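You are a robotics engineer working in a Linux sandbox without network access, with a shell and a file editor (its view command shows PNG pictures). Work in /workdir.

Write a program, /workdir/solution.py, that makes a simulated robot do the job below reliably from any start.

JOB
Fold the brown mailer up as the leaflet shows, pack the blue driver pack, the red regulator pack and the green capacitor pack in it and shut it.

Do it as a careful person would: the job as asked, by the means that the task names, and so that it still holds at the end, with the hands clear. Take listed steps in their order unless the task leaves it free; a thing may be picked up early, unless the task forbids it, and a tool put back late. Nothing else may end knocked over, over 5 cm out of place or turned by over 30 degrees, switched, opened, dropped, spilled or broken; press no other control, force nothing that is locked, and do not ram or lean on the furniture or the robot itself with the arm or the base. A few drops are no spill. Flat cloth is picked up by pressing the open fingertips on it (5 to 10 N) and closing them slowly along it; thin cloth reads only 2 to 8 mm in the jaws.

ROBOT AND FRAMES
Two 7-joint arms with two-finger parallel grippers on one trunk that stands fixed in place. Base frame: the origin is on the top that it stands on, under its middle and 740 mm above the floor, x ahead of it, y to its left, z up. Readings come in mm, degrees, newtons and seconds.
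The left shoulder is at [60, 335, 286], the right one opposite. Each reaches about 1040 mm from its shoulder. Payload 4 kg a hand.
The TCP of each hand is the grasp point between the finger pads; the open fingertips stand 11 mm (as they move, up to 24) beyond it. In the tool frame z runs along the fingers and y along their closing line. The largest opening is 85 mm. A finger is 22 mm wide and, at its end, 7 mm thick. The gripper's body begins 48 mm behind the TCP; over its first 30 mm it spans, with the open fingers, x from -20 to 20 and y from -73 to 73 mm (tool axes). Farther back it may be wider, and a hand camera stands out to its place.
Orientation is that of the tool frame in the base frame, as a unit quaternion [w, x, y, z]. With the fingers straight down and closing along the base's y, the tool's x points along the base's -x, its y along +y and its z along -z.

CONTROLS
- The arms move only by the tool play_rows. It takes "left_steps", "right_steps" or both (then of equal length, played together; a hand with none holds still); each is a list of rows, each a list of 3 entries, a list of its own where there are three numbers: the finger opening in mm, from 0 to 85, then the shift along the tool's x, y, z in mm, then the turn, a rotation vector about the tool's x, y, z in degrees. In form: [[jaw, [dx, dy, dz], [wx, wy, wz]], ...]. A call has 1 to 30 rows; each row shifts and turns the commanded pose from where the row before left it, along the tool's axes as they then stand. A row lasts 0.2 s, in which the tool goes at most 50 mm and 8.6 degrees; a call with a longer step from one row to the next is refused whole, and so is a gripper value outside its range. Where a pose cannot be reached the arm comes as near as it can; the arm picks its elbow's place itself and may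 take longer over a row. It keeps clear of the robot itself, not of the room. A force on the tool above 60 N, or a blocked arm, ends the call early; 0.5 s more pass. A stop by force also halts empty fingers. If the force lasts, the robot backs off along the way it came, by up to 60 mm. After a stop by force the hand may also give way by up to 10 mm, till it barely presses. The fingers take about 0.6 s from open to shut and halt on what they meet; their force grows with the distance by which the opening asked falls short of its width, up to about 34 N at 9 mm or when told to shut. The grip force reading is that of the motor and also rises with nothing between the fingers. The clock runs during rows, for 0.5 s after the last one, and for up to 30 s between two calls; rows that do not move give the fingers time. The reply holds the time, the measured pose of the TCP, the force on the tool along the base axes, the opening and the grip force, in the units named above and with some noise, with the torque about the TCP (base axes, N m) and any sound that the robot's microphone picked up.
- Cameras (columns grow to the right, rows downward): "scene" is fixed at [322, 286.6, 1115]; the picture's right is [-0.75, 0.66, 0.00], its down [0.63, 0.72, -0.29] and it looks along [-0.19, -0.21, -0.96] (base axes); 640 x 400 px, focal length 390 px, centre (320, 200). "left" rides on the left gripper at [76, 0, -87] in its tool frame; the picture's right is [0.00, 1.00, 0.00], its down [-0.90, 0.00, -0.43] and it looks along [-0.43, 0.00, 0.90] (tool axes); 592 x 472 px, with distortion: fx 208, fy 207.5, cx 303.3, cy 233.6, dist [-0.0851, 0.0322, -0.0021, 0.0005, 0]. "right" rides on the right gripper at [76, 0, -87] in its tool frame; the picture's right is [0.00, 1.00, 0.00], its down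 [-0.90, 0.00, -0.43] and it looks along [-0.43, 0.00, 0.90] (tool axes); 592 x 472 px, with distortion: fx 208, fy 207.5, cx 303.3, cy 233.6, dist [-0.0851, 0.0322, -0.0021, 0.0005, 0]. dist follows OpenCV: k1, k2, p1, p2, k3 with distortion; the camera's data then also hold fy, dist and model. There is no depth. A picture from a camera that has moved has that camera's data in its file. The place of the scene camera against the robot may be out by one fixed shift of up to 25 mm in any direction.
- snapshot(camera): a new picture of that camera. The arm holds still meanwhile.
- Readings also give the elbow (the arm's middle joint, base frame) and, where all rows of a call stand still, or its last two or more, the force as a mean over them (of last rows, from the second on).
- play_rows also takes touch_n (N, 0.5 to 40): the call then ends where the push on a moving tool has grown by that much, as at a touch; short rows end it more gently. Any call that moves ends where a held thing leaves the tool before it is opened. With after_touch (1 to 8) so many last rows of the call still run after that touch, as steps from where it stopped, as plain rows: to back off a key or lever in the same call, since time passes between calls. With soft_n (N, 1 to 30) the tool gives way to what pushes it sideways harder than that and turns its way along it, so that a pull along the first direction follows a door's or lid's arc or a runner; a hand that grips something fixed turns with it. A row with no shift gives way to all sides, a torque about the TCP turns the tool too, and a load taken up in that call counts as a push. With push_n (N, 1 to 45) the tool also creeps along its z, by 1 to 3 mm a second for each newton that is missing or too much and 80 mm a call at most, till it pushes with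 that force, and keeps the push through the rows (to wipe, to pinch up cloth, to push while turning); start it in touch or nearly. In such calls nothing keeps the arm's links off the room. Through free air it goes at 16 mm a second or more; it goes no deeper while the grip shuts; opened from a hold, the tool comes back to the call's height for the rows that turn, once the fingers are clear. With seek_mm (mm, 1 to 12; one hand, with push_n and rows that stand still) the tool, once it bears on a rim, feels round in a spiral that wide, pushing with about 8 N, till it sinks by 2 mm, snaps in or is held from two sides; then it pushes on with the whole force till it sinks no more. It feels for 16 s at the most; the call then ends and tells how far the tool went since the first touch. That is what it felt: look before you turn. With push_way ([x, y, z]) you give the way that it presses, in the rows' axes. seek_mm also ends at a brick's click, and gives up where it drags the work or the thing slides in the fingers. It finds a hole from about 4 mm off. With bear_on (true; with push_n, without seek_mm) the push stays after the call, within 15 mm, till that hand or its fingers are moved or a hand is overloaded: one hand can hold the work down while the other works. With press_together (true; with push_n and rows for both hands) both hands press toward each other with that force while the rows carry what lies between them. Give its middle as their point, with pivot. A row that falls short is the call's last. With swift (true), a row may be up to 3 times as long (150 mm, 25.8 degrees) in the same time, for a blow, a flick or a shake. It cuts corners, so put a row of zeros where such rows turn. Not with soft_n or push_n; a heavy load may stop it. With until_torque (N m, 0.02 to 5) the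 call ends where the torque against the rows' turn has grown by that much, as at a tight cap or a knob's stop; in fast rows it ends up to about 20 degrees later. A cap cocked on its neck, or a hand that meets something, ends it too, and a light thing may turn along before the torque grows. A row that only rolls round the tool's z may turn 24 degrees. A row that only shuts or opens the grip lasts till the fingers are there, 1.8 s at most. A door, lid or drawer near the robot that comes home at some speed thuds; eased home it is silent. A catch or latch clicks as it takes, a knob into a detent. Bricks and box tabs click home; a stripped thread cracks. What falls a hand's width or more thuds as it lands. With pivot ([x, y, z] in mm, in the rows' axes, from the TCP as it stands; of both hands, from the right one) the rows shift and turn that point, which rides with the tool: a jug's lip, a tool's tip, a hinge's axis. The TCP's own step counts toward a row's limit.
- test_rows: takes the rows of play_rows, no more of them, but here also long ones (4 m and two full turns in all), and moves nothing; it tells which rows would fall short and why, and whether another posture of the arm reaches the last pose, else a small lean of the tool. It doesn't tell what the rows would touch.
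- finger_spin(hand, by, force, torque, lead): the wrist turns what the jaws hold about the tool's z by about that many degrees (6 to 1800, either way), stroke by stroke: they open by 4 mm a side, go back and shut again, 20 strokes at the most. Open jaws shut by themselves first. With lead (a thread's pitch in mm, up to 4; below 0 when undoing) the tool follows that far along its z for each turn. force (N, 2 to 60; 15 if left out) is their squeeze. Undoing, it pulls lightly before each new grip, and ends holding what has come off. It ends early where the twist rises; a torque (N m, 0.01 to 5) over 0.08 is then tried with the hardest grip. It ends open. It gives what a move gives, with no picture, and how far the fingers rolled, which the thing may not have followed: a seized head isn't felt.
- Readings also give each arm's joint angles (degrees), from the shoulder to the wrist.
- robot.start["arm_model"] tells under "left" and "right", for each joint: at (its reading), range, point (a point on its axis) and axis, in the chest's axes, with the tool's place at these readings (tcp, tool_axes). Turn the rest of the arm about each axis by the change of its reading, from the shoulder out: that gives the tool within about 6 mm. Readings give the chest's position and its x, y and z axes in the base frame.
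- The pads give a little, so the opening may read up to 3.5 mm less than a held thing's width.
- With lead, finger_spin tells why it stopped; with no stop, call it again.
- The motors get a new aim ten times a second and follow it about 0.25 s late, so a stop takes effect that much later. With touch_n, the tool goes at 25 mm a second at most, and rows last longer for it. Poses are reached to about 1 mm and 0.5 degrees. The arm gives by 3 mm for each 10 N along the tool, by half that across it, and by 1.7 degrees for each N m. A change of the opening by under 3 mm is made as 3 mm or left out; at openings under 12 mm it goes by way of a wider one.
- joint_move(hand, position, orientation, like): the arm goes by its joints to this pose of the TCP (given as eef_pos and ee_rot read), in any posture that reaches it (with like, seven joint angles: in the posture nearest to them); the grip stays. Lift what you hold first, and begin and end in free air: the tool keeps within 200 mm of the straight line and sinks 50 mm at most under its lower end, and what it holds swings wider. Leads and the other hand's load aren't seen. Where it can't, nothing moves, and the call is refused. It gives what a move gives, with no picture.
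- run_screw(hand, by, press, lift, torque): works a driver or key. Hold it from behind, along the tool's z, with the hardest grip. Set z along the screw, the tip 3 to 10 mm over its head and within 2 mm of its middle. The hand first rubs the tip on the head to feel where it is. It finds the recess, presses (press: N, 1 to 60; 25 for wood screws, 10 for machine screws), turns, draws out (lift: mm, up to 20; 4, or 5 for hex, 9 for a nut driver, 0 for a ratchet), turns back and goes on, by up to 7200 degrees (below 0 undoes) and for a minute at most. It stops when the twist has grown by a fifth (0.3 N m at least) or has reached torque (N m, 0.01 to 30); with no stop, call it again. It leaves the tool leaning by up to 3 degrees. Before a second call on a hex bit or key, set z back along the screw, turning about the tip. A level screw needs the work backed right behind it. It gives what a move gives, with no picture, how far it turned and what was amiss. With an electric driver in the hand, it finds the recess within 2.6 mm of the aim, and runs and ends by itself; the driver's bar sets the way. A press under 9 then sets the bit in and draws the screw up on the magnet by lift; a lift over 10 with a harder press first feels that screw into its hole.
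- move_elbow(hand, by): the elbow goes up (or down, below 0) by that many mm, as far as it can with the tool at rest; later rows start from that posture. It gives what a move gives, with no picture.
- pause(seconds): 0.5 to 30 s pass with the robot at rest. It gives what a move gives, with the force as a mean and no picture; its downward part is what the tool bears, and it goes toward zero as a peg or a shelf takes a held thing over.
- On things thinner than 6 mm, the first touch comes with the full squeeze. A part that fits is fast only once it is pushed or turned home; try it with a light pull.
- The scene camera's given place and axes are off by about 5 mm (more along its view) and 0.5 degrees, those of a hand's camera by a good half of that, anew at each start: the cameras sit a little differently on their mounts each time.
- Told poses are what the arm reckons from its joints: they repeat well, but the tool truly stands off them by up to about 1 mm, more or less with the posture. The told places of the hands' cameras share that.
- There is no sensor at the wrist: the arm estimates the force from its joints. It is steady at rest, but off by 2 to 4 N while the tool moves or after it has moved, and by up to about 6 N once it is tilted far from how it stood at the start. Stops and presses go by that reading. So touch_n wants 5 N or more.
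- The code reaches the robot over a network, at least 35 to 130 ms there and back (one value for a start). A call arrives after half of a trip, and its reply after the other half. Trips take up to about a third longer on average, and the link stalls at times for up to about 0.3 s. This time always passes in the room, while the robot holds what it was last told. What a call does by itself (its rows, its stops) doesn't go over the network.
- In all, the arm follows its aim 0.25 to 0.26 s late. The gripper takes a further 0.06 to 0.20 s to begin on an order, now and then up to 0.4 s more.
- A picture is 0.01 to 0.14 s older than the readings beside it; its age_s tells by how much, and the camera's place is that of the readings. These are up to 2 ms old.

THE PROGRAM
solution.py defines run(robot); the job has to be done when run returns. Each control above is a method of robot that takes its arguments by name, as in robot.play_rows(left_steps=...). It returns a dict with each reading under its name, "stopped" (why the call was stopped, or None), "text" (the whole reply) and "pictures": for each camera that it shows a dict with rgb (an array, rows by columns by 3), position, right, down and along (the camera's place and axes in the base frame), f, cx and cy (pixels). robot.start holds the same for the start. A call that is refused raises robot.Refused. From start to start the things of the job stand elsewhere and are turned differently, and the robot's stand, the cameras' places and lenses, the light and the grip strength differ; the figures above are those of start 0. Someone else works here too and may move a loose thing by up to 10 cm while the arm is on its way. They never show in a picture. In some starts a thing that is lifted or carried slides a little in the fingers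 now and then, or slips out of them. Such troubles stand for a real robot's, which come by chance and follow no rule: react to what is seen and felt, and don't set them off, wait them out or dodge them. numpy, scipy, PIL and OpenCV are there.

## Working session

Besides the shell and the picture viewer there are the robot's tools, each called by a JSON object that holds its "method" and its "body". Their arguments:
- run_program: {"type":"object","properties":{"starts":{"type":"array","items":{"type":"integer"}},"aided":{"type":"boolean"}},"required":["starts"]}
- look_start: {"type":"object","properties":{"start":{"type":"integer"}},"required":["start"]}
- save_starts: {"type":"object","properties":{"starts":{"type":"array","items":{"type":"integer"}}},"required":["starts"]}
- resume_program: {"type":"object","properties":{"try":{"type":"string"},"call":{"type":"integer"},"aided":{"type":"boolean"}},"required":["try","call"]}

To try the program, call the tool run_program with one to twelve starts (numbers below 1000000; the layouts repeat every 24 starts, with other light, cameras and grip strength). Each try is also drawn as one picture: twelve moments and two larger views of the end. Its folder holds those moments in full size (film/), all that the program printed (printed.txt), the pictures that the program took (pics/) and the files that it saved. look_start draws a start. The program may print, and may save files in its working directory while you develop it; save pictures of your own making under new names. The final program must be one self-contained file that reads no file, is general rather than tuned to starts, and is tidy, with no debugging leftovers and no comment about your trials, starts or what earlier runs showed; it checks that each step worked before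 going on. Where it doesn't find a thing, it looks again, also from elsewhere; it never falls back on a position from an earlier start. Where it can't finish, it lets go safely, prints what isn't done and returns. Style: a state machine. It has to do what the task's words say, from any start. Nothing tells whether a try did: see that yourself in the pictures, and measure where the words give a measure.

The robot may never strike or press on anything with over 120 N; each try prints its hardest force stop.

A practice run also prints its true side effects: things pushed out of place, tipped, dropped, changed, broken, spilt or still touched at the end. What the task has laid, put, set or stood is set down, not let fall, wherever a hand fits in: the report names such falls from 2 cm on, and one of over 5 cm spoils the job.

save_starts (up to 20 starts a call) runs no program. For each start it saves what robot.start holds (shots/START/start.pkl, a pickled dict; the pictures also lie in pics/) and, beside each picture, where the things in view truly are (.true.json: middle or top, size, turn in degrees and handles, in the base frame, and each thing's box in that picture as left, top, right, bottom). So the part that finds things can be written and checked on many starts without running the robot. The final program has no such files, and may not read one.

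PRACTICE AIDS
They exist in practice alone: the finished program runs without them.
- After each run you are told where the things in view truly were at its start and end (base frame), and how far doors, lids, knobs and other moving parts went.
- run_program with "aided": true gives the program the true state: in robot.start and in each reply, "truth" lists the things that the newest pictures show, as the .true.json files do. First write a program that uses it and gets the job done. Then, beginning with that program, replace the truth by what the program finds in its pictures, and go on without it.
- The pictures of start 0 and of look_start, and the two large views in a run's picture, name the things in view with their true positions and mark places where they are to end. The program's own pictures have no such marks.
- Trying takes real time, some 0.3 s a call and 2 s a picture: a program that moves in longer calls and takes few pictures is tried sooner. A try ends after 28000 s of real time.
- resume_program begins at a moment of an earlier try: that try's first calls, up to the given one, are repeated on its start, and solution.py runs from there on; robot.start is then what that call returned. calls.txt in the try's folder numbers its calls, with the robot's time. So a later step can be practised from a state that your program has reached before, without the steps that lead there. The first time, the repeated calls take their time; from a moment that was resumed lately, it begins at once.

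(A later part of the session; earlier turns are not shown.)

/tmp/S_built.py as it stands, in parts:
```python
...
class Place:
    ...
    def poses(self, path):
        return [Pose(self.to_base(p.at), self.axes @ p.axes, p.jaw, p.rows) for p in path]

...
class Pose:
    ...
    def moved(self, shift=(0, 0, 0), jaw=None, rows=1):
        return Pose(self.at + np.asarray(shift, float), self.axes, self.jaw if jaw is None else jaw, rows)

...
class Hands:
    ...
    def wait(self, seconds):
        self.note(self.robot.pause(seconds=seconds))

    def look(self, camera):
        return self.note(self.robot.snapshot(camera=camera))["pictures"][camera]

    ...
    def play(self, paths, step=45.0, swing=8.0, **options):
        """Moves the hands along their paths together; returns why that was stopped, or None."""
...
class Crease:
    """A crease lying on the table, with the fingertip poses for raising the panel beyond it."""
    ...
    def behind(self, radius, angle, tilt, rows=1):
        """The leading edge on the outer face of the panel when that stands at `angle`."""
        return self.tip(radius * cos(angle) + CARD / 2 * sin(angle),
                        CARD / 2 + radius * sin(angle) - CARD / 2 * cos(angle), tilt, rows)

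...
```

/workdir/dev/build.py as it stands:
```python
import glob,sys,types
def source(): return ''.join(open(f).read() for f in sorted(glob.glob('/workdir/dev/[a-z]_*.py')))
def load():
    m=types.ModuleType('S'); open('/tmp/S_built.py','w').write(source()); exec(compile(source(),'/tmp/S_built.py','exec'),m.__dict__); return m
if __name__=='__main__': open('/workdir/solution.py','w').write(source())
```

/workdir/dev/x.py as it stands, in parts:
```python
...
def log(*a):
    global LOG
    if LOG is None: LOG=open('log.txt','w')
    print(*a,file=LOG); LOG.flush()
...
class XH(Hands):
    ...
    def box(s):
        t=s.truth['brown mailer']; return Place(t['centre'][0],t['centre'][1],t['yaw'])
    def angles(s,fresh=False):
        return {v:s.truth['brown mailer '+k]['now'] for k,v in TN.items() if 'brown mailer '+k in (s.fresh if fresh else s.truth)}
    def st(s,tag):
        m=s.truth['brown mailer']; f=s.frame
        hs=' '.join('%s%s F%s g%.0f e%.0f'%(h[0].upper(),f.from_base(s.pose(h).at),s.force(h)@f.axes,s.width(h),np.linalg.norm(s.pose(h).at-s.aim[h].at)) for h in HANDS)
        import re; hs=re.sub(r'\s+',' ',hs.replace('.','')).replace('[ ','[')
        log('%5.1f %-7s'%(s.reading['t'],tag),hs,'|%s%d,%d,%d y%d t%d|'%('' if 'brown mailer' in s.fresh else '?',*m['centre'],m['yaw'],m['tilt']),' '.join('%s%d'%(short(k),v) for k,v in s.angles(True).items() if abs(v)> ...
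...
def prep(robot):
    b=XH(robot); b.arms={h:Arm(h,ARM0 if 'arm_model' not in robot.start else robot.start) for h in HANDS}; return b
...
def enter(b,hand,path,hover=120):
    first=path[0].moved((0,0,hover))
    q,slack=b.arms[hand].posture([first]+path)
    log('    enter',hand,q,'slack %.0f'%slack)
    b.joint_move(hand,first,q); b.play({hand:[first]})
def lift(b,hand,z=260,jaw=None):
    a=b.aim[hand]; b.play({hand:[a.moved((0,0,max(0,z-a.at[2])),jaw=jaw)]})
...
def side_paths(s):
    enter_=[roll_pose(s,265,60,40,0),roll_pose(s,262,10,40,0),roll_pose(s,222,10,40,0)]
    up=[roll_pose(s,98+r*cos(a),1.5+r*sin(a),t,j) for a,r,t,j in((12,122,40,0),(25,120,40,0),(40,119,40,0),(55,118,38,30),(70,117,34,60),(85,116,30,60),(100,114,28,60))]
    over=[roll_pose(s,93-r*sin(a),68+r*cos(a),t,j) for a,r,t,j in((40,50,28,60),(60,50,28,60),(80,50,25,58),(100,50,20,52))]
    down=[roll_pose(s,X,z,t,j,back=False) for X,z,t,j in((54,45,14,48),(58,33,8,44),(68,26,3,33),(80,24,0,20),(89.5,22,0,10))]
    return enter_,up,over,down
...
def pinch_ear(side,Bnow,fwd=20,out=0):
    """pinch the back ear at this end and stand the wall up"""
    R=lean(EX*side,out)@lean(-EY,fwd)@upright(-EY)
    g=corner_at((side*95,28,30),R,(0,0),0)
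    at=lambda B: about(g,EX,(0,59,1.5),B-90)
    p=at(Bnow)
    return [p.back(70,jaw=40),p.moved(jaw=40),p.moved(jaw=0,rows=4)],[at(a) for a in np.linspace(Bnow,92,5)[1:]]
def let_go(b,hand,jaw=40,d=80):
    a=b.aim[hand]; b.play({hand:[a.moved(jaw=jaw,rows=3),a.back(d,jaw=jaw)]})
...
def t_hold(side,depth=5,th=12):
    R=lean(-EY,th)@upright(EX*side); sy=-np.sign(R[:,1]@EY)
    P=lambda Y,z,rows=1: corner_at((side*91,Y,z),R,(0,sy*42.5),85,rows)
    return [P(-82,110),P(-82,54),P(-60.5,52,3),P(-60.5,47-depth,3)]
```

```bash
cd /workdir; cat $(ls -d runs/*|tail -1)/log.txt
```

```text
    enter left [ -4.  11. -76. 100.   2.  69. 136.] slack 33
336.4 over    L[91 -43 329] F[2 -1 2] g85 e0 R[-102 17 51] F[0 0 1] g3 e0 |250,-98,15 y152 t8| F80 B92 L-12 T1 fe-88 be-88 o-13 i-0 be+85
340.6 T       L[90 -20 63] F[2 -1 6] g86 e3 R[-101 17 51] F[2 1 -0] g4 e0 |244,-104,8 y157 t4| F80 B91 fe-88 be-84 o-7 fe+74 be+90 o+-2 t+-1
342.6 Wfree   L[91 -21 61] F[2 -1 2] g85 e0 R[-114 -21 121] F[2 0 1] g40 e1 |245,-105,2 y157 t0| F80 fe-88 be-83 o-11 i-0 fe+74 be+85
348.7 under   L[91 -21 61] F[2 -1 1] g85 e0 R[-243 -8 23] F[1 0 0] g0 e1 |245,-105,2 y157 t0| F80 B70 be-83 o-12 i-0 fe+74 be+85
352.1 up      L[91 -21 61] F[2 -1 2] g85 e0 R[-150 -8 114] F[1 0 1] g60 e1 |217,-92,2 y159 t0| F80 B67 fe-88 be-83 o-13 t-0 i-1 fe+74 be+85
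353.3 r6      L[91 -21 61] F[2 -1 2] g85 e0 R[-121 -9 112] F[1 -0 1] g60 e1 |217,-92,2 y159 t0| F80 B67 fe-88 be-83 o-13 t-0 i-1 fe+74 be+85
354.3 r7      L[91 -21 61] F[2 -1 2] g85 e0 R[-103 -8 104] F[1 1 1] g60 e1 |217,-92,2 y159 t0| F80 B67 fe-88 be-83 o-13 t-0 i-1 fe+74 be+85
355.4 r8      L[91 -21 61] F[2 -1 2] g85 e0 R[-92 -8 91] F[-0 1 1] g60 e1 |217,-92,2 y159 t0| F80 B67 fe-88 be-83 o-13 t-0 i-1 fe+74 be+85
356.4 r9      L[91 -21 61] F[2 -1 2] g85 e0 R[-85 -8 78] F[-0 -0 2] g60 e1 |217,-92,2 y159 t0| F80 B67 fe-88 be-83 o-13 t-0 i-1 fe+74 be+85
358.4 r10     L[91 -21 61] F[2 -1 2] g85 e0 R[-82 -8 66] F[1 -1 1] g52 e1 |217,-92,2 y159 t0| F80 B67 fe-88 be-83 o-13 t-0 i-1 fe+74 be+85
359.8 r11     L[91 -21 61] F[2 -1 2] g85 e0 R[-83 -8 59] F[1 0 1] g48 e1 |217,-92,2 y159 t0| F80 B67 fe-88 be-83 o-13 t-0 i-1 fe+74 be+85
361.1 r12     L[91 -21 61] F[2 -1 2] g85 e0 R[-83 -7 51] F[-0 0 -0] g44 e1 |217,-92,2 y159 t0| F80 B67 fe-85 be-83 o-13 t-0 i-1 fe+74 be+85
361.9 r13     L[91 -21 61] F[2 -1 2] g85 e0 R[-86 -8 48] F[-0 0 -0] g33 e1 |217,-92,2 y159 t0| F80 B67 fe-76 be-83 o-13 t-0 i-1 fe+74 be+85
363.2 r14     L[91 -21 61] F[2 -1 2] g85 e0 R[-90 -8 47] F[0 0 -0] g20 e1 |218,-93,2 y158 t0| F80 B67 fe-65 be-83 o-13 t-0 i-1 fe+74 be+85
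364.5 r15     L[91 -21 61] F[2 -1 2] g85 e0 R[-94 -7 45] F[-0 0 -0] g9 e1 |220,-93,2 y158 t0| F80 B67 fe-58 be-83 o-13 t-0 i-1 fe+74 be+85
366.2 pinch   L[91 -21 61] F[2 -1 2] g85 e0 R[-94 -7 45] F[-0 1 -0] g0 e1 |221,-93,2 y158 t0| F79 B67 fe-58 be-83 o-13 t-0 i-1 fe+74 be+85
368.3 end     L[91 -21 61] F[2 -1 2] g85 e0 R[-95 -7 126] F[-0 -0 0] g40 e1 |221,-91,2 y159 t0| F80 B66 fe-71 be-83 o-13 t-0 i-1 fe+74 be+85
```

```bash
cd /workdir; cat > solution.py <<'EOF'
import sys; sys.path.insert(0,'/workdir/dev')
from x import *
def run(robot):
    b=prep(robot); b.look('left'); b.look('scene'); B=b.frame=b.box()
    for h in HANDS: b.aim[h]=b.aim[h].moved(jaw=0)
    s=-1; H,W='left','right'
    a,u=pinch_ear(s,b.angles().get('back',60),28,0)
    enter(b,W,B.poses(a+u),hover=40); b.play({W:B.poses(a)}); b.st('earpinch')
    b.play({W:B.poses(u)},step=6,swing=3); b.st('upright')
    let_go(b,H)
    E,U,O,D=side_paths(s); T=t_hold(-s); lift(b,H,330)
    enter(b,H,B.poses(T),hover=200); b.st('over'); b.play({H:B.poses(T[:1])}); b.play({H:B.poses(T)},step=20); b.st('T')
    let_go(b,W); b.st('Wfree'); b.look(H)
    b.play({W:B.poses([E[0].moved((0,0,90))])})
    b.play({W:B.poses(E)},step=20); b.st('under')
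    b.play({W:B.poses(U[:-1])},step=15); b.st('up')
    for i,p in enumerate(U[-1:]+O+D,6):
        b.play({W:B.poses([p])},step=12); b.st('r%d'%i)
    b.play({W:B.poses([D[-1].moved(jaw=0,rows=4)])}); b.st('pinch'); b.look(W)
    let_go(b,W); b.look(W); b.look('scene'); b.st('end')
EOF
```

```text
(no output)
```

{"method": "resume_program", "body": {"try": "024_start17", "call": 140, "aided": true}}

```text
start 17: the program ran to its end; ended at 366 s after 32 calls; force stops 0; side effects: spares box right front ear is still touched; spares box right back ear is still touched; picture: runs/026_start17/film.png
truly, at the start (base frame, mm): brown mailer middle [248.0, -1.0, 2.0], turned 77.0 degrees; blue driver pack middle [242.0, -440.0, 11.0], turned -122.0 degrees; brown mailer inside top [244.0, 0.0, 3.0], turned 77.0 degrees; red regulator pack middle [369.0, 340.0, 11.0], turned -89.0 degrees; green capacitor pack middle [194.0, -334.0, 11.0], turned -9.0 degrees; brown mailer right front ear middle [365.0, 96.0, 2.0], turned to -0.0 degrees (shut 90.0, open 0.0); brown mailer left front ear middle [309.0, -140.0, 2.0], turned to -0.0 degrees (shut 90.0, open 0.0); brown mailer left inner wall middle [201.0, -201.0, 2.0], turned to 0.0 degrees (shut 90.0, open 0.0); brown mailer left wall top middle [209.0, -165.0, 2.0], turned to 0.0 degrees (shut 90.0, open 0.0); brown mailer front wall middle [338.0, -22.0, 2.0], turned to 0.0 degrees (shut 90.0, open 0.0); brown mailer left outer wall middle [218.0, -130.0, 2.0], turned to -0.0 degrees (shut 90.0, open 0.0); brown mailer right wall top middle [287.0, 163.0, 2.0], turned to 0.0 degrees (shut 90.0, open 0.0); brown mailer right outer wall middle [278.0, 127.0, 2.0], turned to -0.0 degrees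 (shut 90.0, open 0.0); brown mailer right inner wall middle [295.0, 199.0, 2.0], turned to 0.0 degrees (shut 90.0, open 0.0); brown mailer left back ear middle [131.0, -98.0, 2.0], turned to 0.0 degrees (shut 90.0, open 0.0)
truly, at the end (base frame, mm): brown mailer middle [92.0, -37.0, 2.0], turned 157.0 degrees; blue driver pack middle [242.0, -440.0, 11.0], turned -122.0 degrees; brown mailer inside top [90.0, -41.0, 3.0], turned 157.0 degrees; red regulator pack middle [369.0, 340.0, 11.0], turned -89.0 degrees; green capacitor pack middle [194.0, -334.0, 11.0], turned -9.0 degrees; brown mailer left front ear middle [196.0, -37.0, 39.0], turned to 88.9 degrees (shut 90.0, open 0.0); brown mailer left outer wall middle [209.0, -88.0, 18.0], turned to 29.8 degrees (shut 90.0, open 0.0); brown mailer left wall top middle [238.0, -101.0, 37.0], turned to -0.4 degrees (shut 90.0, open 0.0); brown mailer left back ear middle [162.0, -120.0, 42.0], turned to 84.6 degrees (shut 90.0, open 0.0); brown mailer front wall middle [119.0, 25.0, 34.0], turned to 75.1 degrees (shut 90.0, open 0.0); brown mailer left inner wall middle [268.0, -113.0, 54.0], turned to -1.5 degrees (shut 90.0, open 0.0); brown mailer back wall middle [63.0, -104.0, 32.0], turned to 66.3 degrees (shut 90.0, open 0.0); brown mailer right front ear middle [42.0, 38.0, 37.0], turned to 136.1 degrees (shut 90.0, open 0.0); brown mailer left lid wing middle [147.0, -192.0, 110.0], turned to -0.1 degrees (shut 90.0, open 0.0); brown mailer lid middle [44.0, -147.0, 109.0], turned to -12.4 degrees (shut 90.0, open 0.0); brown mailer right back ear middle [0.0, -58.0, 38.0], turned to 136.8 degrees (shut 90.0, open 0.0)
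truly, parts that move: brown mailer right front ear turns from 90 (shut) to 0 (open) degrees: -0 at the start, -0 to 143 on the way, 136.1 at the end; brown mailer left front ear turns from 90 (shut) to 0 (open) degrees: -0 at the start, -0 to 89.2 on the way, 88.9 at the end; brown mailer left inner wall turns from 90 (shut) to 0 (open) degrees: 0 at the start, -1.5 to 13.9 on the way, -1.5 at the end; brown mailer left wall top turns from 90 (shut) to 0 (open) degrees: 0 at the start, -0.4 to 15.5 on the way, -0.4 at the end; brown mailer front wall turns from 90 (shut) to 0 (open) degrees: 0 at the start, 0 to 90.2 on the way, 75.1 at the end; brown mailer left outer wall turns from 90 (shut) to 0 (open) degrees: -0 at the start, -0 to 86.1 on the way, 29.8 at the end; brown mailer right wall top turns from 90 (shut) to 0 (open) degrees: 0 at the start, 0 to 0.6 on the way, 0.5 at the end; brown mailer right outer wall turns from 90 (shut) to 0 (open) degrees: -0 at the start, -0 to 7.4 on the way, 1.2 at the end
```

```bash
cd /workdir; cat $(ls -d runs/*|tail -1)/log.txt
```

```text
    enter right [ 30.   9.  -0. 124.   0.  47.  30.] slack 24
316.8 earpinch L[51 -59 36] F[2 -1 2] g3 e0 R[-95 45 65] F[2 1 0] g3 e0 |254,-98,2 y150 t0| F89 B63 fe-88 be-89 o-13 t-0 i-0 fe+74 be+85
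319.8 upright L[51 -59 36] F[2 -2 2] g3 e1 R[-95 15 50] F[1 -0 3] g3 e1 |254,-98,2 y150 t0| F90 B92 fe-88 be-89 o-13 t-0 i-0 fe+74 be+85
    enter left [ -3.  11. -74. 100.   1.  70. 140.] slack 31
335.1 over    L[91 -43 329] F[1 -1 0] g85 e0 R[-95 15 50] F[0 -0 3] g3 e1 |254,-98,2 y151 t0| F80 B92 L-12 T1 fe-88 be-89 o-13 t-0 i-0 be+85
339.4 T       L[92 -20 63] F[2 -2 5] g85 e2 R[-96 15 50] F[0 0 1] g3 e1 |254,-98,2 y151 t0| F89 B92 fe-88 be-89 o-13 fe+74 be+85
341.4 Wfree   L[92 -20 63] F[1 -2 5] g85 e2 R[-96 -25 120] F[0 -0 1] g40 e1 |254,-98,2 y151 t0| F89 B92 fe-88 be-89 o-13 fe+74 be+85
346.4 under   L[92 -20 63] F[1 -2 5] g85 e2 R[-243 -7 23] F[0 0 1] g0 e1 |254,-98,2 y151 t0| F89 B92 o-13 i-0 fe+74 be+85
349.8 up      L[92 -20 63] F[1 -1 4] g85 e2 R[-151 -8 114] F[0 -0 -0] g60 e1 |255,-98,3 y151 t1| F89 fe-88 be-89 o-80 t-6 i-5 fe+74 be+85 o+1
351.0 r6      L[92 -20 63] F[1 -2 4] g85 e2 R[-122 -8 113] F[-2 -0 1] g60 e2 |254,-97,3 y152 t1| F88 fe-89 be-89 o-86 t-15 i-13 fe+74 be+86 o+1
352.0 r7      L[92 -20 62] F[1 -2 0] g85 e1 R[-103 -8 105] F[1 0 0] g60 e0 |139,-55,2 y157 t0| F80 B70 L-12 fe-89 be-85 o-49 t-2 i-1 fe+85 be+86
353.0 r8      L[92 -20 62] F[1 -2 0] g85 e1 R[-92 -8 92] F[-0 -0 2] g60 e0 |117,-46,2 y157 t0| F79 B69 L-12 fe-89 be-84 o-41 t-2 i-1 fe+109 be+110
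354.1 r9      L[92 -20 62] F[1 -2 0] g85 e1 R[-85 -8 79] F[-1 0 2] g60 e1 |99,-40,2 y158 t0| F78 B69 L-12 fe-89 be-84 o-34 t-2 i-1 fe+131 be+128
355.5 r10     L[92 -20 62] F[1 -2 0] g85 e1 R[-84 -9 68] F[-1 1 1] g52 e2 |90,-36,2 y158 t0| F77 B68 L-12 fe-88 be-84 o-26 t-1 fe+140 be+138
356.8 r11     L[92 -21 62] F[1 -2 0] g85 e1 R[-83 -8 60] F[-1 0 2] g48 e1 |86,-34,2 y158 t0| F77 B67 L-12 fe-88 be-84 o-21 fe+143 be+141
357.6 r12     L[92 -20 62] F[1 -2 0] g85 e1 R[-83 -8 52] F[-1 1 2] g44 e1 |85,-34,2 y158 t0| F76 B67 L-12 fe-88 be-84 o-16 i--1 fe+143 be+142
358.9 r13     L[92 -20 62] F[1 -2 0] g85 e1 R[-86 -8 49] F[1 1 1] g33 e1 |86,-34,2 y157 t0| F76 B66 L-12 fe-88 be-84 o-28 i--1 fe+142 be+141
360.2 r14     L[92 -20 62] F[1 -2 0] g85 e1 R[-90 -8 48] F[0 2 1] g20 e0 |87,-34,2 y157 t0| F75 B66 L-12 fe-88 be-84 o-29 i--1 fe+141 be+141
361.6 r15     L[92 -20 62] F[1 -2 0] g85 e1 R[-95 -8 46] F[1 1 1] g10 e0 |87,-34,2 y157 t0| F75 B66 L-12 fe-88 be-84 o-29 i--1 fe+141 be+141
363.2 pinch   L[92 -20 62] F[1 -2 0] g85 e1 R[-95 -8 46] F[1 1 1] g0 e0 |87,-34,2 y157 t0| F75 B66 L-12 fe-88 be-84 o-29 i--1 fe+141 be+141
365.3 end     L[92 -20 62] F[1 -2 0] g85 e1 R[-95 -8 126] F[1 0 0] g40 e1 |91,-37,2 y157 t0| F75 B66 L-12 fe-88 be-84 o-29 i--1 fe+136 be+137
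```

```bash
cd /workdir; sed -n '141,156p' runs/026*/calls.txt | tr '\n' ';'; cat > solution.py <<'EOF'
import sys; sys.path.insert(0,'/workdir/dev')
from x import *
def run(robot):
    b=prep(robot); b.look('left'); B=b.frame=b.box()
    b.aim['right']=b.aim['right'].moved(jaw=0); b.aim['left']=b.aim['left'].moved(jaw=85)
    s=-1; H,W='left','right'
    E,U,O,D=side_paths(s); T=[p.moved((5,0,0)) for p in t_hold(-s,0)]
    b.play({H:B.poses(T)},step=20); b.st('T')
    b.play({H:[b.aim[H].moved(rows=8)]},push_n=25,bear_on=True,push_way=(b.aim[H].axes.T@-EZ).tolist()); b.st('push'); log(b.reading['text'][:300])
    let_go(b,W); b.st('Wfree')
    b.play({W:B.poses([E[0].moved((0,0,90))])})
    b.play({W:B.poses(E)},step=20); b.st('under')
    b.play({W:B.poses(U[:-1])},step=15); b.st('up')
    for i,p in enumerate(U[-1:]+O+D,6):
        b.play({W:B.poses([p])},step=12); b.st('r%d'%i)
    b.play({W:B.poses([D[-1].moved(jaw=0,rows=4)])}); b.st('pinch'); b.look(W)
    let_go(b,W); b.look(W); b.look('scene'); b.st('end')
EOF
```

```text
141 308.9 s snapshot;142 309.0 s snapshot;143 312.5 s joint_move;144 313.9 s play_rows;145 316.8 s play_rows;146 319.8 s play_rows;147 321.8 s play_rows;148 323.4 s play_rows;149 333.8 s joint_move;150 335.1 s play_rows;151 336.7 s play_rows;152 339.4 s play_rows;153 341.4 s play_rows;154 341.5 s snapshot;155 343.5 s play_rows;156 346.4 s play_rows;
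```

{"method": "resume_program", "body": {"try": "026_start17", "call": 151, "aided": true}}

```text
start 17: the program ran to its end; ended at 369 s after 22 calls; force stops 0; side effects: spares box front is still touched; spares box right back ear is still touched; picture: runs/027_start17/film.png
truly, at the start (base frame, mm): brown mailer middle [248.0, -1.0, 2.0], turned 77.0 degrees; blue driver pack middle [242.0, -440.0, 11.0], turned -122.0 degrees; brown mailer inside top [244.0, 0.0, 3.0], turned 77.0 degrees; red regulator pack middle [369.0, 340.0, 11.0], turned -89.0 degrees; green capacitor pack middle [194.0, -334.0, 11.0], turned -9.0 degrees; brown mailer right front ear middle [365.0, 96.0, 2.0], turned to -0.0 degrees (shut 90.0, open 0.0); brown mailer left front ear middle [309.0, -140.0, 2.0], turned to -0.0 degrees (shut 90.0, open 0.0); brown mailer left inner wall middle [201.0, -201.0, 2.0], turned to 0.0 degrees (shut 90.0, open 0.0); brown mailer left wall top middle [209.0, -165.0, 2.0], turned to 0.0 degrees (shut 90.0, open 0.0); brown mailer front wall middle [338.0, -22.0, 2.0], turned to 0.0 degrees (shut 90.0, open 0.0); brown mailer left outer wall middle [218.0, -130.0, 2.0], turned to -0.0 degrees (shut 90.0, open 0.0); brown mailer right wall top middle [287.0, 163.0, 2.0], turned to 0.0 degrees (shut 90.0, open 0.0); brown mailer right outer wall middle [278.0, 127.0, 2.0], turned to -0.0 degrees (shut 90.0, open 0.0); brown mailer right inner wall middle [295.0, 199.0, 2.0], turned to 0.0 degrees (shut 90.0, open 0.0); brown mailer left back ear middle [131.0, -98.0, 2.0], turned to 0.0 degrees (shut 90.0, open 0.0)
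truly, at the end (base frame, mm): brown mailer middle [254.0, -98.0, 2.0], turned 151.0 degrees; blue driver pack middle [242.0, -440.0, 11.0], turned -122.0 degrees; brown mailer inside top [252.0, -102.0, 3.0], turned 151.0 degrees; red regulator pack middle [369.0, 340.0, 11.0], turned -89.0 degrees; green capacitor pack middle [194.0, -334.0, 11.0], turned -9.0 degrees; brown mailer right front ear middle [181.0, -20.0, 33.0], turned to 74.1 degrees (shut 90.0, open 0.0); brown mailer left wall top middle [339.0, -145.0, 71.0], turned to 55.2 degrees (shut 90.0, open 0.0); brown mailer right back ear middle [155.0, -80.0, 33.0], turned to 87.4 degrees (shut 90.0, open 0.0); brown mailer right outer wall middle [139.0, -35.0, 2.0], turned to 0.5 degrees (shut 90.0, open 0.0); brown mailer left lid wing middle [319.0, -214.0, 125.0], turned to -1.4 degrees (shut 90.0, open 0.0); brown mailer left inner wall middle [324.0, -137.0, 43.0], turned to 100.6 degrees (shut 90.0, open 0.0); brown mailer left outer wall middle [341.0, -146.0, 35.0], turned to 89.2 degrees (shut 90.0, open 0.0); brown mailer right wall top middle [106.0, -17.0, 2.0], turned to 0.5 degrees (shut 90.0, open 0.0); brown mailer left front ear middle [353.0, -116.0, 33.0], turned to 89.5 degrees (shut 90.0, open 0.0); brown mailer left back ear middle [322.0, -172.0, 33.0], turned to 89.5 degrees (shut 90.0, open 0.0); brown mailer front wall middle [282.0, -47.0, 35.0], turned to 91.3 degrees (shut 90.0, open 0.0)
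truly, parts that move: brown mailer right front ear turns from 90 (shut) to 0 (open) degrees: -0 at the start, -0 to 74.1 on the way, 74.1 at the end; brown mailer left front ear turns from 90 (shut) to 0 (open) degrees: -0 at the start, -0 to 90 on the way, 89.5 at the end; brown mailer left inner wall turns from 90 (shut) to 0 (open) degrees: 0 at the start, 0 to 118.1 on the way, 100.6 at the end; brown mailer left wall top turns from 90 (shut) to 0 (open) degrees: 0 at the start, 0 to 64.3 on the way, 55.2 at the end; brown mailer front wall turns from 90 (shut) to 0 (open) degrees: 0 at the start, 0 to 92.3 on the way, 91.3 at the end; brown mailer left outer wall turns from 90 (shut) to 0 (open) degrees: -0 at the start, -0 to 90.3 on the way, 89.2 at the end; brown mailer right wall top turns from 90 (shut) to 0 (open) degrees: 0 at the start, 0 to 0.6 on the way, 0.5 at the end; brown mailer right outer wall turns from 90 (shut) to 0 (open) degrees: -0 at the start, -0 to 0.5 on the way, 0.5 at the end
```

```bash
cd /workdir; cat $(ls -d runs/*|tail -1)/log.txt
```

```text
338.9 T       L[96 -21 66] F[2 -1 2] g85 e0 R[-95 16 50] F[0 -0 3] g3 e0 |254,-98,2 y151 t0| B92 fe-88 be-89 o-13 fe+74 be+85
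341.1 push    L[95 -19 62] F[4 -4 25] g86 e5 R[-95 16 50] F[-1 -0 1] g3 e0 |254,-98,2 y151 t0| F92 B92 fe-88 be-89 o-13 fe+74 be+85
t: 341.1
left_eef_pos: [180.4, -35.0, 61.6]
left_ee_rot: [-0.023, 0.252, 0.96, -0.116]
left_wrist_force: [-1.7, 5.8, 25.5]
left_mean force: [-2.58, 4.23, 20.22]
left_still pressing with: 25
left_moment: [-0.75, 0.26, 0.06]
left_grip_width: 86.1
left_grasp_force: 2.6
left_joint angles: [35.9, 36.2, -
343.1 Wfree   L[95 -19 61] F[5 -3 25] g86 e5 R[-96 -24 120] F[1 -0 1] g40 e1 |254,-98,2 y151 t0| F92 fe-88 be-89 o-13 fe+74 be+85
349.4 under   L[95 -19 61] F[5 -3 25] g86 e5 R[-243 -8 22] F[1 1 -1] g0 e1 |254,-99,2 y151 t0| F92 B92 o-13 i-0 fe+74 be+85
352.9 up      L[95 -19 61] F[5 -3 24] g86 e5 R[-150 -7 114] F[-0 0 1] g60 e1 |254,-99,2 y151 t0| F92 fe-89 be-89 o-82 t-5 i-4 fe+74 be+85
354.1 r6      L[95 -19 61] F[5 -3 24] g86 e5 R[-121 -8 112] F[-2 0 1] g60 e1 |254,-99,2 y151 t0| F92 fe-89 be-89 o-86 t-15 i-14 w-0 fe+74 be+85
355.1 r7      L[95 -19 61] F[4 -3 24] g86 e5 R[-103 -8 104] F[-2 2 1] g61 e1 |254,-99,2 y151 t0| F92 fe-89 be-89 o-86 t-32 i-14 w--2 fe+74 be+85
356.1 r8      L[95 -19 61] F[4 -3 24] g86 e5 R[-92 -8 92] F[-2 2 3] g61 e1 |254,-99,2 y151 t0| F92 fe-89 be-89 o-88 t-50 i-16 w--5 fe+74 be+85
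357.1 r9      L[95 -19 61] F[5 -3 24] g86 e5 R[-85 -8 79] F[-1 -0 6] g60 e0 |254,-99,2 y151 t0| F92 fe-89 be-89 o-88 t-59 i-29 w--1 fe+74 be+85
358.4 r10     L[95 -20 61] F[5 -5 25] g86 e5 R[-83 -8 68] F[-2 2 4] g52 e1 |254,-99,2 y151 t0| F91 fe-89 be-89 o-90 t-61 i-51 w--1 fe+74 be+86
359.8 r11     L[95 -20 61] F[5 -5 25] g86 e5 R[-82 -8 59] F[2 1 1] g48 e1 |254,-99,2 y151 t0| F91 fe-89 be-89 o-90 t-62 i-62 w--1 fe+74 be+86
361.1 r12     L[94 -20 61] F[5 -5 25] g86 e5 R[-83 -8 51] F[1 0 1] g44 e1 |254,-99,2 y151 t0| F91 B91 fe-89 be-89 o-90 t-64 i-74 fe+74 be+86
362.4 r13     L[94 -20 61] F[5 -5 25] g86 e5 R[-86 -7 48] F[1 0 2] g31 e1 |254,-99,2 y151 t0| F91 B91 fe-90 be-90 o-90 t-64 i-89 fe+74 be+86
363.7 r14     L[94 -20 61] F[5 -4 25] g86 e5 R[-90 -8 47] F[-1 0 0] g20 e1 |254,-99,2 y151 t0| F91 fe-89 be-89 o-90 t-61 i-104 fe+74 be+86
   stopped: stopped in row 1 (right hand): the held thing left the tool; the commanded pose is now the measured one
365.4 r15     L[94 -20 58] F[2 -4 24] g87 e8 R[-95 -7 47] F[2 1 -0] g10 e0 |254,-99,2 y151 t0| F91 fe-89 be-89 o-90 t-61 i-116 fe+74 be+87
366.8 pinch   L[94 -20 58] F[2 -4 24] g87 e8 R[-95 -8 46] F[-1 1 1] g9 e1 |254,-99,2 y151 t0| F91 fe-89 be-89 o-90 t-61 i-118 fe+74 be+87
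369.0 end     L[94 -20 58] F[2 -4 25] g87 e8 R[-95 -9 126] F[0 0 1] g40 e1 |254,-98,2 y151 t0| F91 fe-89 be-89 o-89 t-55 i-100 w--1 fe+74 be+87
```

```bash
cd /workdir; cat runs/015*/solution.py; cat runs/015*/log.txt | cut -c1-150; cat runs/015*/calls.txt | tr '\n' ';'
```

```text
import sys; sys.path.insert(0,'/workdir/dev')
from x import *
def run(robot):
    b=prep(robot); b.look('right'); B=b.frame=b.box()
    b.play({'left':[b.aim['left'].moved((0,0,-8))]})
    c=Crease((-25,-59),(0,-1))
    P=lambda *a:b.play({'right':B.poses(list(a))})
    P(c.tip(77,30,0),c.tip(77,8,0),c.tip(77,-1,0,2),c.tip(59,-1,0,3)); b.st('catch')
    P(*[c.behind(59,a,0) for a in(5,12,20,28,36,45)]); b.st('up')
    b.wait(2); b.st('held')
    P(c.behind(80,45,0),c.tip(85,20,25)); b.st('off')
    P(c.tip(80,9,25),c.tip(62,9,25)); b.st('under')
    fold=[c.behind(52,a,25 if a<30 else 35) for a in(20,30,45,60,75,90,105,120,130,139)]
    P(*fold[:5]); b.st('75')
    P(*fold[5:]); b.st('139')
    b.wait(7); b.st('held'); b.joints()
    P(*fold[::-1][:6]); b.st('back')
 35.5 catch   L[9 36 26] F[7 1 35] g0 e8 R[-24 -136 24] F[-0 -12 2] g0 e7 |248,-1,2 y77 t0| 
 37.3 up      L[9 36 26] F[6 2 36] g0 e8 R[-25 -119 69] F[-0 -11 4] g0 e7 |248,-1,2 y77 t0| F41
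 39.9 held    L[9 36 26] F[6 2 36] g0 e8 R[-25 -119 69] F[-0 -10 4] g0 e7 |248,-1,2 y77 t0| F41
 41.7 off     L[9 36 26] F[6 3 36] g0 e8 R[-25 -164 36] F[-0 1 0] g0 e1 |248,-1,2 y77 t0| F18
 42.7 under   L[9 36 26] F[6 3 36] g0 e8 R[-24 -142 26] F[0 -1 3] g0 e1 |248,-1,2 y77 t0| F18
 44.5 75      L[9 36 26] F[6 2 36] g0 e8 R[-25 -98 64] F[0 -3 -2] g0 e2 |248,-1,2 y77 t0| F71
 46.1 139     L[9 36 26] F[6 2 36] g0 e8 R[-24 -45 52] F[-1 -3 6] g0 e2 |248,-1,2 y77 t0| F135 fe--1 fe+-1
 53.8 held    L[9 36 26] F[6 2 36] g0 e8 R[-24 -44 51] F[-1 -2 5] g0 e2 |248,-1,2 y77 t0| F136 fe--3 fe+-3
    joints [  95.   36.   26.  134.  -26.    5. -126.] [ 23.  48. -15. 101. -18.  57. -35.]
 55.6 back    L[9 36 26] F[6 2 36] g0 e8 R[-25 -97 64] F[1 0 -0] g0 e1 |248,-1,2 y77 t0| F80 fe--1 fe+-1
1 1.4 s play_rows;2 2.2 s play_rows;3 9.1 s joint_move;4 24.3 s joint_move;5 25.1 s play_rows;6 27.3 s play_rows;7 31.3 s joint_move;8 32.1 s play_rows;9 32.2 s snapshot;10 33.1 s play_rows;11 35.5 s play_rows;12 37.3 s play_rows;13 39.9 s pause;14 41.7 s play_rows;15 42.7 s play_rows;16 44.5 s play_rows;17 46.1 s play_rows;18 53.8 s pause;19 55.6 s play_rows;
```

```bash
cd /workdir; cat > solution.py <<'EOF'
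import sys; sys.path.insert(0,'/workdir/dev')
from x import *
def run(robot):
    b=prep(robot); b.look('right'); B=b.frame=b.box()
    b.aim['right']=b.aim['right'].moved(jaw=0); b.aim['left']=b.aim['left'].moved((0,0,-8),jaw=0)
    b.play({'left':[b.aim['left']]})
    c=Crease((-25,-59),(0,-1))
    P=lambda *a:b.play({'right':B.poses(list(a))})
    for top,t in((147,28),(154,24),(162,20)):
        P(*[c.behind(52,a,t) for a in(100,120,135)][1 if top==147 else 0:],c.behind(52,top,t,3)); b.st('%d'%top)
        b.wait(7); b.st('held')
        P(*[c.behind(52,a,30) for a in(135,120,105,90,75)]); b.st('back'); b.wait(3); b.st('rest')
    b.look('scene'); b.wait(10); b.st('rest')
EOF
```

```text
(no output)
```

{"method": "resume_program", "body": {"try": "015_start17", "call": 17, "aided": true}}

```text
start 17: the program ran to its end; ended at 102 s after 16 calls; force stops 0; side effects: spares box is still touched; picture: runs/028_start17/film.png
truly, at the start (base frame, mm): brown mailer middle [248.0, -1.0, 2.0], turned 77.0 degrees; blue driver pack middle [242.0, -440.0, 11.0], turned -122.0 degrees; brown mailer inside top [244.0, 0.0, 3.0], turned 77.0 degrees; red regulator pack middle [369.0, 340.0, 11.0], turned -89.0 degrees; green capacitor pack middle [194.0, -334.0, 11.0], turned -9.0 degrees; brown mailer right front ear middle [365.0, 96.0, 2.0], turned to -0.0 degrees (shut 90.0, open 0.0); brown mailer left front ear middle [309.0, -140.0, 2.0], turned to -0.0 degrees (shut 90.0, open 0.0); brown mailer left inner wall middle [201.0, -201.0, 2.0], turned to 0.0 degrees (shut 90.0, open 0.0); brown mailer left wall top middle [209.0, -165.0, 2.0], turned to 0.0 degrees (shut 90.0, open 0.0); brown mailer front wall middle [338.0,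 -22.0, 2.0], turned to 0.0 degrees (shut 90.0, open 0.0); brown mailer left outer wall middle [218.0, -130.0, 2.0], turned to -0.0 degrees (shut 90.0, open 0.0); brown mailer right wall top middle [287.0, 163.0, 2.0], turned to 0.0 degrees (shut 90.0, open 0.0); brown mailer right outer wall middle [278.0, 127.0, 2.0], turned to -0.0 degrees (shut 90.0, open 0.0); brown mailer right inner wall middle [295.0, 199.0, 2.0], turned to 0.0 degrees (shut 90.0, open 0.0); brown mailer left back ear middle [131.0, -98.0, 2.0], turned to 0.0 degrees (shut 90.0, open 0.0)
truly, at the end (base frame, mm): brown mailer middle [248.0, -2.0, 2.0], turned 77.0 degrees; blue driver pack middle [242.0, -440.0, 11.0], turned -122.0 degrees; brown mailer inside top [244.0, -1.0, 3.0], turned 77.0 degrees; red regulator pack middle [369.0, 340.0, 11.0], turned -89.0 degrees; green capacitor pack middle [194.0, -334.0, 11.0], turned -9.0 degrees; brown mailer front wall middle [303.0, -15.0, 35.0], turned to 94.6 degrees (shut 90.0, open 0.0); brown mailer back wall middle [158.0, 20.0, 2.0], turned to 0.0 degrees (shut 90.0, open 0.0); brown mailer left front ear middle [292.0, -131.0, 35.0], turned to -38.7 degrees (shut 90.0, open 0.0); brown mailer right back ear middle [187.0, 137.0, 2.0], turned to 0.0 degrees (shut 90.0, open 0.0); brown mailer right outer wall middle [278.0, 127.0, 2.0], turned to 0.0 degrees (shut 90.0, open 0.0); brown mailer left back ear middle [131.0, -99.0, 2.0], turned to 0.0 degrees (shut 90.0, open 0.0); brown mailer right front ear middle [345.0, 94.0, 35.0], turned to -38.7 degrees (shut 90.0, open 0.0); brown mailer left outer wall middle [217.0, -130.0, 2.0], turned to 0.0 degrees (shut 90.0, open 0.0); brown mailer lid middle [69.0, 41.0, 2.0], turned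 to -0.0 degrees (shut 90.0, open 0.0); brown mailer right wall top middle [287.0, 163.0, 2.0], turned to -0.0 degrees (shut 90.0, open 0.0); brown mailer left wall top middle [209.0, -166.0, 2.0], turned to -0.0 degrees (shut 90.0, open 0.0)
truly, parts that move: brown mailer right front ear turns from 90 (shut) to 0 (open) degrees: -0 at the start, -70 to -0 on the way, -38.7 at the end; brown mailer left front ear turns from 90 (shut) to 0 (open) degrees: -0 at the start, -70 to -0 on the way, -38.7 at the end; brown mailer left inner wall turns from 90 (shut) to 0 (open) degrees: 0 at the start, 0 to 0 on the way, 0 at the end; brown mailer left wall top turns from 90 (shut) to 0 (open) degrees: 0 at the start, 0 to 0 on the way, -0 at the end; brown mailer front wall turns from 90 (shut) to 0 (open) degrees: 0 at the start, 0 to 158.6 on the way, 94.6 at the end; brown mailer left outer wall turns from 90 (shut) to 0 (open) degrees: -0 at the start, -0 to -0 on the way, 0 at the end; brown mailer right wall top turns from 90 (shut) to 0 (open) degrees: 0 at the start, 0 to 0 on the way, -0 at the end; brown mailer right outer wall turns from 90 (shut) to 0 (open) degrees: -0 at the start, -0 to -0 on the way, 0 at the end
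```

```bash
cd /workdir; cat $(ls -d runs/*|tail -1)/log.txt
```

```text
 48.7 147     L[9 36 26] F[6 3 36] g0 e8 R[-25 -41 49] F[-1 -7 10] g0 e4 |248,-1,2 y77 t0| F141 fe--12 fe+-12
 56.3 held    L[9 36 26] F[6 3 36] g0 e8 R[-25 -40 48] F[-1 -6 7] g0 e2 |248,-1,2 y77 t0| F143 fe--19 fe+-19
 58.0 back    L[9 36 26] F[6 2 36] g0 e8 R[-26 -94 65] F[0 -0 1] g0 e2 |248,-1,2 y77 t0| F84 fe--7 fe+-7
 61.6 rest    L[9 36 26] F[6 2 36] g0 e8 R[-25 -94 65] F[0 0 1] g0 e2 |248,-1,2 y77 t0| F84 fe--7 fe+-7
 63.4 154     L[9 36 26] F[6 2 36] g0 e8 R[-25 -37 48] F[-3 -7 14] g0 e6 |248,-1,2 y77 t0| F146 fe--24 fe+-24
 71.0 held    L[9 36 26] F[6 2 36] g0 e8 R[-25 -35 45] F[-2 -5 9] g0 e3 |248,-1,2 y77 t0| F150 fe--41 fe+-41
 72.6 back    L[9 36 26] F[6 3 36] g0 e8 R[-25 -95 65] F[1 1 1] g0 e2 |248,-1,2 y77 t0| F89 fe--19 fe+-19
 76.2 rest    L[9 36 26] F[6 2 36] g0 e8 R[-25 -94 65] F[1 2 1] g0 e2 |248,-1,2 y77 t0| F89 fe--19 fe+-19
 78.3 162     L[9 36 26] F[6 2 36] g0 e8 R[-25 -33 44] F[-4 -9 18] g0 e8 |248,-1,2 y77 t0| F152 fe--43 fe+-43
 85.9 held    L[9 36 26] F[6 2 36] g0 e8 R[-25 -31 39] F[-1 -6 8] g0 e3 |248,-1,2 y77 t0| F158 fe--70 fe+-70
 87.8 back    L[9 36 26] F[6 3 36] g0 e8 R[-25 -95 65] F[-1 1 2] g0 e2 |248,-1,2 y77 t0| F94 fe--38 fe+-38
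 91.4 rest    L[9 36 26] F[6 3 36] g0 e8 R[-25 -95 64] F[-0 0 2] g0 e2 |248,-2,2 y77 t0| F94 fe--38 fe+-38
102.1 rest    L[9 36 26] F[6 3 36] g0 e8 R[-25 -95 64] F[-0 1 2] g0 e2 |248,-2,2 y77 t0| F94 fe--38 fe+-38
```

```bash
cd /workdir; sed -n '152,168p' runs/027*/calls.txt | tr '\n' ';'; cat > solution.py <<'EOF'
import sys; sys.path.insert(0,'/workdir/dev')
from x import *
def run(robot):
    b=prep(robot); b.look('right'); B=b.frame=b.box()
    b.aim['left']=b.aim['left'].moved(jaw=85)
    s=-1; H,W='left','right'
    E,U,O,D=side_paths(s); b.st('go')
    for k in range(3):
        b.play({H:[b.aim[H].moved(B.axes@vec(0,-1.2,1.3),rows=2)]}); b.st('ease')
    for i,p in enumerate(O[3:]+D,10):
        b.play({W:B.poses([p])},step=12); b.st('r%d'%i)
    b.play({W:B.poses([D[-1].moved(jaw=0,rows=4)])}); b.st('pinch'); b.look(W)
    let_go(b,W); lift(b,H,150); b.look(W); b.look('scene'); b.st('end')
EOF
```

```text
152 336.8 s snapshot;153 338.9 s play_rows;154 341.1 s play_rows;155 343.1 s play_rows;156 345.9 s play_rows;157 349.4 s play_rows;158 352.9 s play_rows;159 354.1 s play_rows;160 355.1 s play_rows;161 356.1 s play_rows;162 357.1 s play_rows;163 358.4 s play_rows;164 359.8 s play_rows;165 361.1 s play_rows;166 362.4 s play_rows;167 363.7 s play_rows;168 365.4 s play_rows;
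```

{"method": "resume_program", "body": {"try": "027_start17", "call": 162, "aided": true}}

```text
start 17: the program ran to its end; ended at 373 s after 16 calls; force stops 0; side effects: none; picture: runs/029_start17/film.png
truly, at the start (base frame, mm): brown mailer middle [248.0, -1.0, 2.0], turned 77.0 degrees; blue driver pack middle [242.0, -440.0, 11.0], turned -122.0 degrees; brown mailer inside top [244.0, 0.0, 3.0], turned 77.0 degrees; red regulator pack middle [369.0, 340.0, 11.0], turned -89.0 degrees; green capacitor pack middle [194.0, -334.0, 11.0], turned -9.0 degrees; brown mailer right front ear middle [365.0, 96.0, 2.0], turned to -0.0 degrees (shut 90.0, open 0.0); brown mailer left front ear middle [309.0, -140.0, 2.0], turned to -0.0 degrees (shut 90.0, open 0.0); brown mailer left inner wall middle [201.0, -201.0, 2.0], turned to 0.0 degrees (shut 90.0, open 0.0); brown mailer left wall top middle [209.0, -165.0, 2.0], turned to 0.0 degrees (shut 90.0, open 0.0); brown mailer front wall middle [338.0, -22.0, 2.0], turned to 0.0 degrees (shut 90.0, open 0.0); brown mailer left outer wall middle [218.0, -130.0, 2.0], turned to -0.0 degrees (shut 90.0, open 0.0); brown mailer right wall top middle [287.0, 163.0, 2.0], turned to 0.0 degrees (shut 90.0, open 0.0); brown mailer right outer wall middle [278.0, 127.0, 2.0], turned to -0.0 degrees (shut 90.0, open 0.0); brown mailer right inner wall middle [295.0, 199.0, 2.0], turned to 0.0 degrees (shut 90.0, open 0.0); brown mailer left back ear middle [131.0, -98.0, 2.0], turned to 0.0 degrees (shut 90.0, open 0.0)
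truly, at the end (base frame, mm): brown mailer middle [255.0, -99.0, 2.0], turned 151.0 degrees; blue driver pack middle [242.0, -440.0, 11.0], turned -122.0 degrees; brown mailer inside top [253.0, -103.0, 3.0], turned 151.0 degrees; red regulator pack middle [369.0, 340.0, 11.0], turned -89.0 degrees; green capacitor pack middle [194.0, -334.0, 11.0], turned -9.0 degrees; brown mailer left inner wall middle [352.0, -153.0, 76.0], turned to 61.2 degrees (shut 90.0, open 0.0); brown mailer left wall top middle [378.0, -167.0, 57.0], turned to 40.6 degrees (shut 90.0, open 0.0); brown mailer left front ear middle [357.0, -112.0, 38.0], turned to 89.1 degrees (shut 90.0, open 0.0); brown mailer left back ear middle [317.0, -187.0, 41.0], turned to 84.9 degrees (shut 90.0, open 0.0); brown mailer left outer wall middle [359.0, -157.0, 28.0], turned to 51.1 degrees (shut 90.0, open 0.0); brown mailer right front ear middle [184.0, -15.0, 37.0], turned to 74.1 degrees (shut 90.0, open 0.0); brown mailer right back ear middle [146.0, -93.0, 41.0], turned to 83.3 degrees (shut 90.0, open 0.0); brown mailer left lid wing middle [296.0, -257.0, 110.0], turned to -1.4 degrees (shut 90.0, open 0.0); brown mailer front wall middle [286.0, -43.0, 34.0], turned to 80.5 degrees (shut 90.0, open 0.0); brown mailer right lid wing middle [100.0, -148.0, 111.0], turned to 0.4 degrees (shut 90.0, open 0.0); brown mailer right outer wall middle [139.0, -35.0, 2.0], turned to 0.0 degrees (shut 90.0, open 0.0)
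truly, parts that move: brown mailer right front ear turns from 90 (shut) to 0 (open) degrees: -0 at the start, -0 to 74.1 on the way, 74.1 at the end; brown mailer left front ear turns from 90 (shut) to 0 (open) degrees: -0 at the start, -0 to 89.6 on the way, 89.1 at the end; brown mailer left inner wall turns from 90 (shut) to 0 (open) degrees: 0 at the start, 0 to 111.2 on the way, 61.2 at the end; brown mailer left wall top turns from 90 (shut) to 0 (open) degrees: 0 at the start, 0 to 72.7 on the way, 40.6 at the end; brown mailer front wall turns from 90 (shut) to 0 (open) degrees: 0 at the start, 0 to 92.3 on the way, 80.5 at the end; brown mailer left outer wall turns from 90 (shut) to 0 (open) degrees: -0 at the start, -0 to 90 on the way, 51.1 at the end; brown mailer right wall top turns from 90 (shut) to 0 (open) degrees: 0 at the start, 0 to 0.6 on the way, 0.5 at the end; brown mailer right outer wall turns from 90 (shut) to 0 (open) degrees: -0 at the start, -0 to 0.6 on the way, 0 at the end
```

```bash
cd /workdir; cat $(ls -d runs/*|tail -1)/log.txt
```

```text
357.1 go      L[95 -20 61] F[5 -3 24] g86 e0 R[-84 -9 79] F[-1 -0 6] g60 e0 |254,-99,2 y151 t0| F92 fe-89 be-89 o-88 t-59 i-29 w--1 fe+74 be+85
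358.3 ease    L[95 -20 61] F[4 -1 22] g86 e2 R[-84 -9 79] F[-1 -0 4] g59 e0 |254,-99,2 y151 t0| F92 fe-89 be-89 o-88 t-60 i-29 w--1 fe+74 be+85
359.3 ease    L[95 -22 62] F[3 0 18] g86 e3 R[-84 -9 78] F[-1 -0 4] g59 e1 |254,-99,2 y151 t0| F90 fe-89 be-89 o-88 t-60 i-29 w--1 fe+74 be+86
360.3 ease    L[95 -22 62] F[2 3 14] g86 e4 R[-84 -8 78] F[-1 -1 4] g59 e1 |254,-99,2 y151 t0| F90 fe-89 be-89 o-88 t-60 i-29 w--1 fe+74 be+86
361.4 r10     L[95 -24 61] F[2 -1 13] g86 e4 R[-83 -8 67] F[0 -0 5] g53 e1 |254,-99,2 y151 t0| F87 fe-89 be-89 o-89 t-70 i-41 w--1 fe+74 be+86
362.2 r11     L[95 -24 61] F[2 -1 13] g86 e4 R[-82 -7 58] F[1 1 3] g48 e2 |254,-99,2 y151 t0| F87 fe-89 be-89 o-89 t-71 i-54 w--1 fe+74 be+86
363.5 r12     L[95 -24 61] F[2 -1 13] g86 e4 R[-83 -8 51] F[-0 1 2] g44 e1 |254,-99,2 y151 t0| F87 B91 fe-89 be-89 o-89 t-72 i-67 fe+74 be+86
364.8 r13     L[95 -24 61] F[2 -1 13] g86 e4 R[-86 -8 48] F[1 1 2] g33 e1 |254,-99,2 y151 t0| F87 B91 fe-89 be-89 o-89 t-72 i-80 fe+74 be+86
366.1 r14     L[95 -24 61] F[2 -1 13] g86 e4 R[-90 -7 46] F[2 -0 1] g21 e2 |254,-99,2 y151 t0| F86 B91 fe-89 be-89 o-89 t-72 i-94 fe+74 be+87
367.4 r15     L[94 -24 61] F[2 -1 12] g86 e5 R[-95 -8 46] F[2 -0 3] g10 e1 |254,-99,2 y151 t0| F86 fe-89 be-89 o-89 t-69 i-109 w--1 fe+74 be+86
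369.1 pinch   L[95 -24 60] F[2 -1 11] g86 e5 R[-95 -8 46] F[-0 0 3] g9 e1 |254,-99,2 y151 t0| F86 fe-89 be-89 o-90 t-68 i-111 w--1 fe+74 be+86
372.2 end     L[96 -22 140] F[2 -1 1] g85 e10 R[-95 -8 125] F[0 -0 0] g40 e1 |255,-99,2 y151 t0| F80 fe-89 be-84 o-51 t-40 i-61 w--1 fe+74 be+83
```

```bash
cd /workdir; cat > solution.py <<'EOF'
import sys; sys.path.insert(0,'/workdir/dev')
from x import *
def run(robot):
    b=prep(robot); b.look('scene'); B=b.frame=b.box()
    b.aim['left']=b.aim['left'].moved(jaw=85)
    s=-1; H,W='left','right'
    E,U,O,D=side_paths(s); b.st('go')
    b.play({W:B.poses(O[3:])},step=12); b.st('r10')
    for d in ((-2.5,4),(0,3),(0,1.5),(0,1),(0,1)):
        b.play({H:[b.aim[H].moved(B.axes@vec(0,*d),rows=2)]}); b.st('ease')
    for i,p in enumerate(D,11):
        b.play({W:B.poses([p])},step=12); b.st('r%d'%i)
    b.play({W:B.poses([D[-1].moved(jaw=0,rows=4)])}); b.st('pinch')
    let_go(b,W); b.st('off'); lift(b,H,150); b.look(W); b.look('scene'); b.st('end')
EOF
```

```text
(no output)
```

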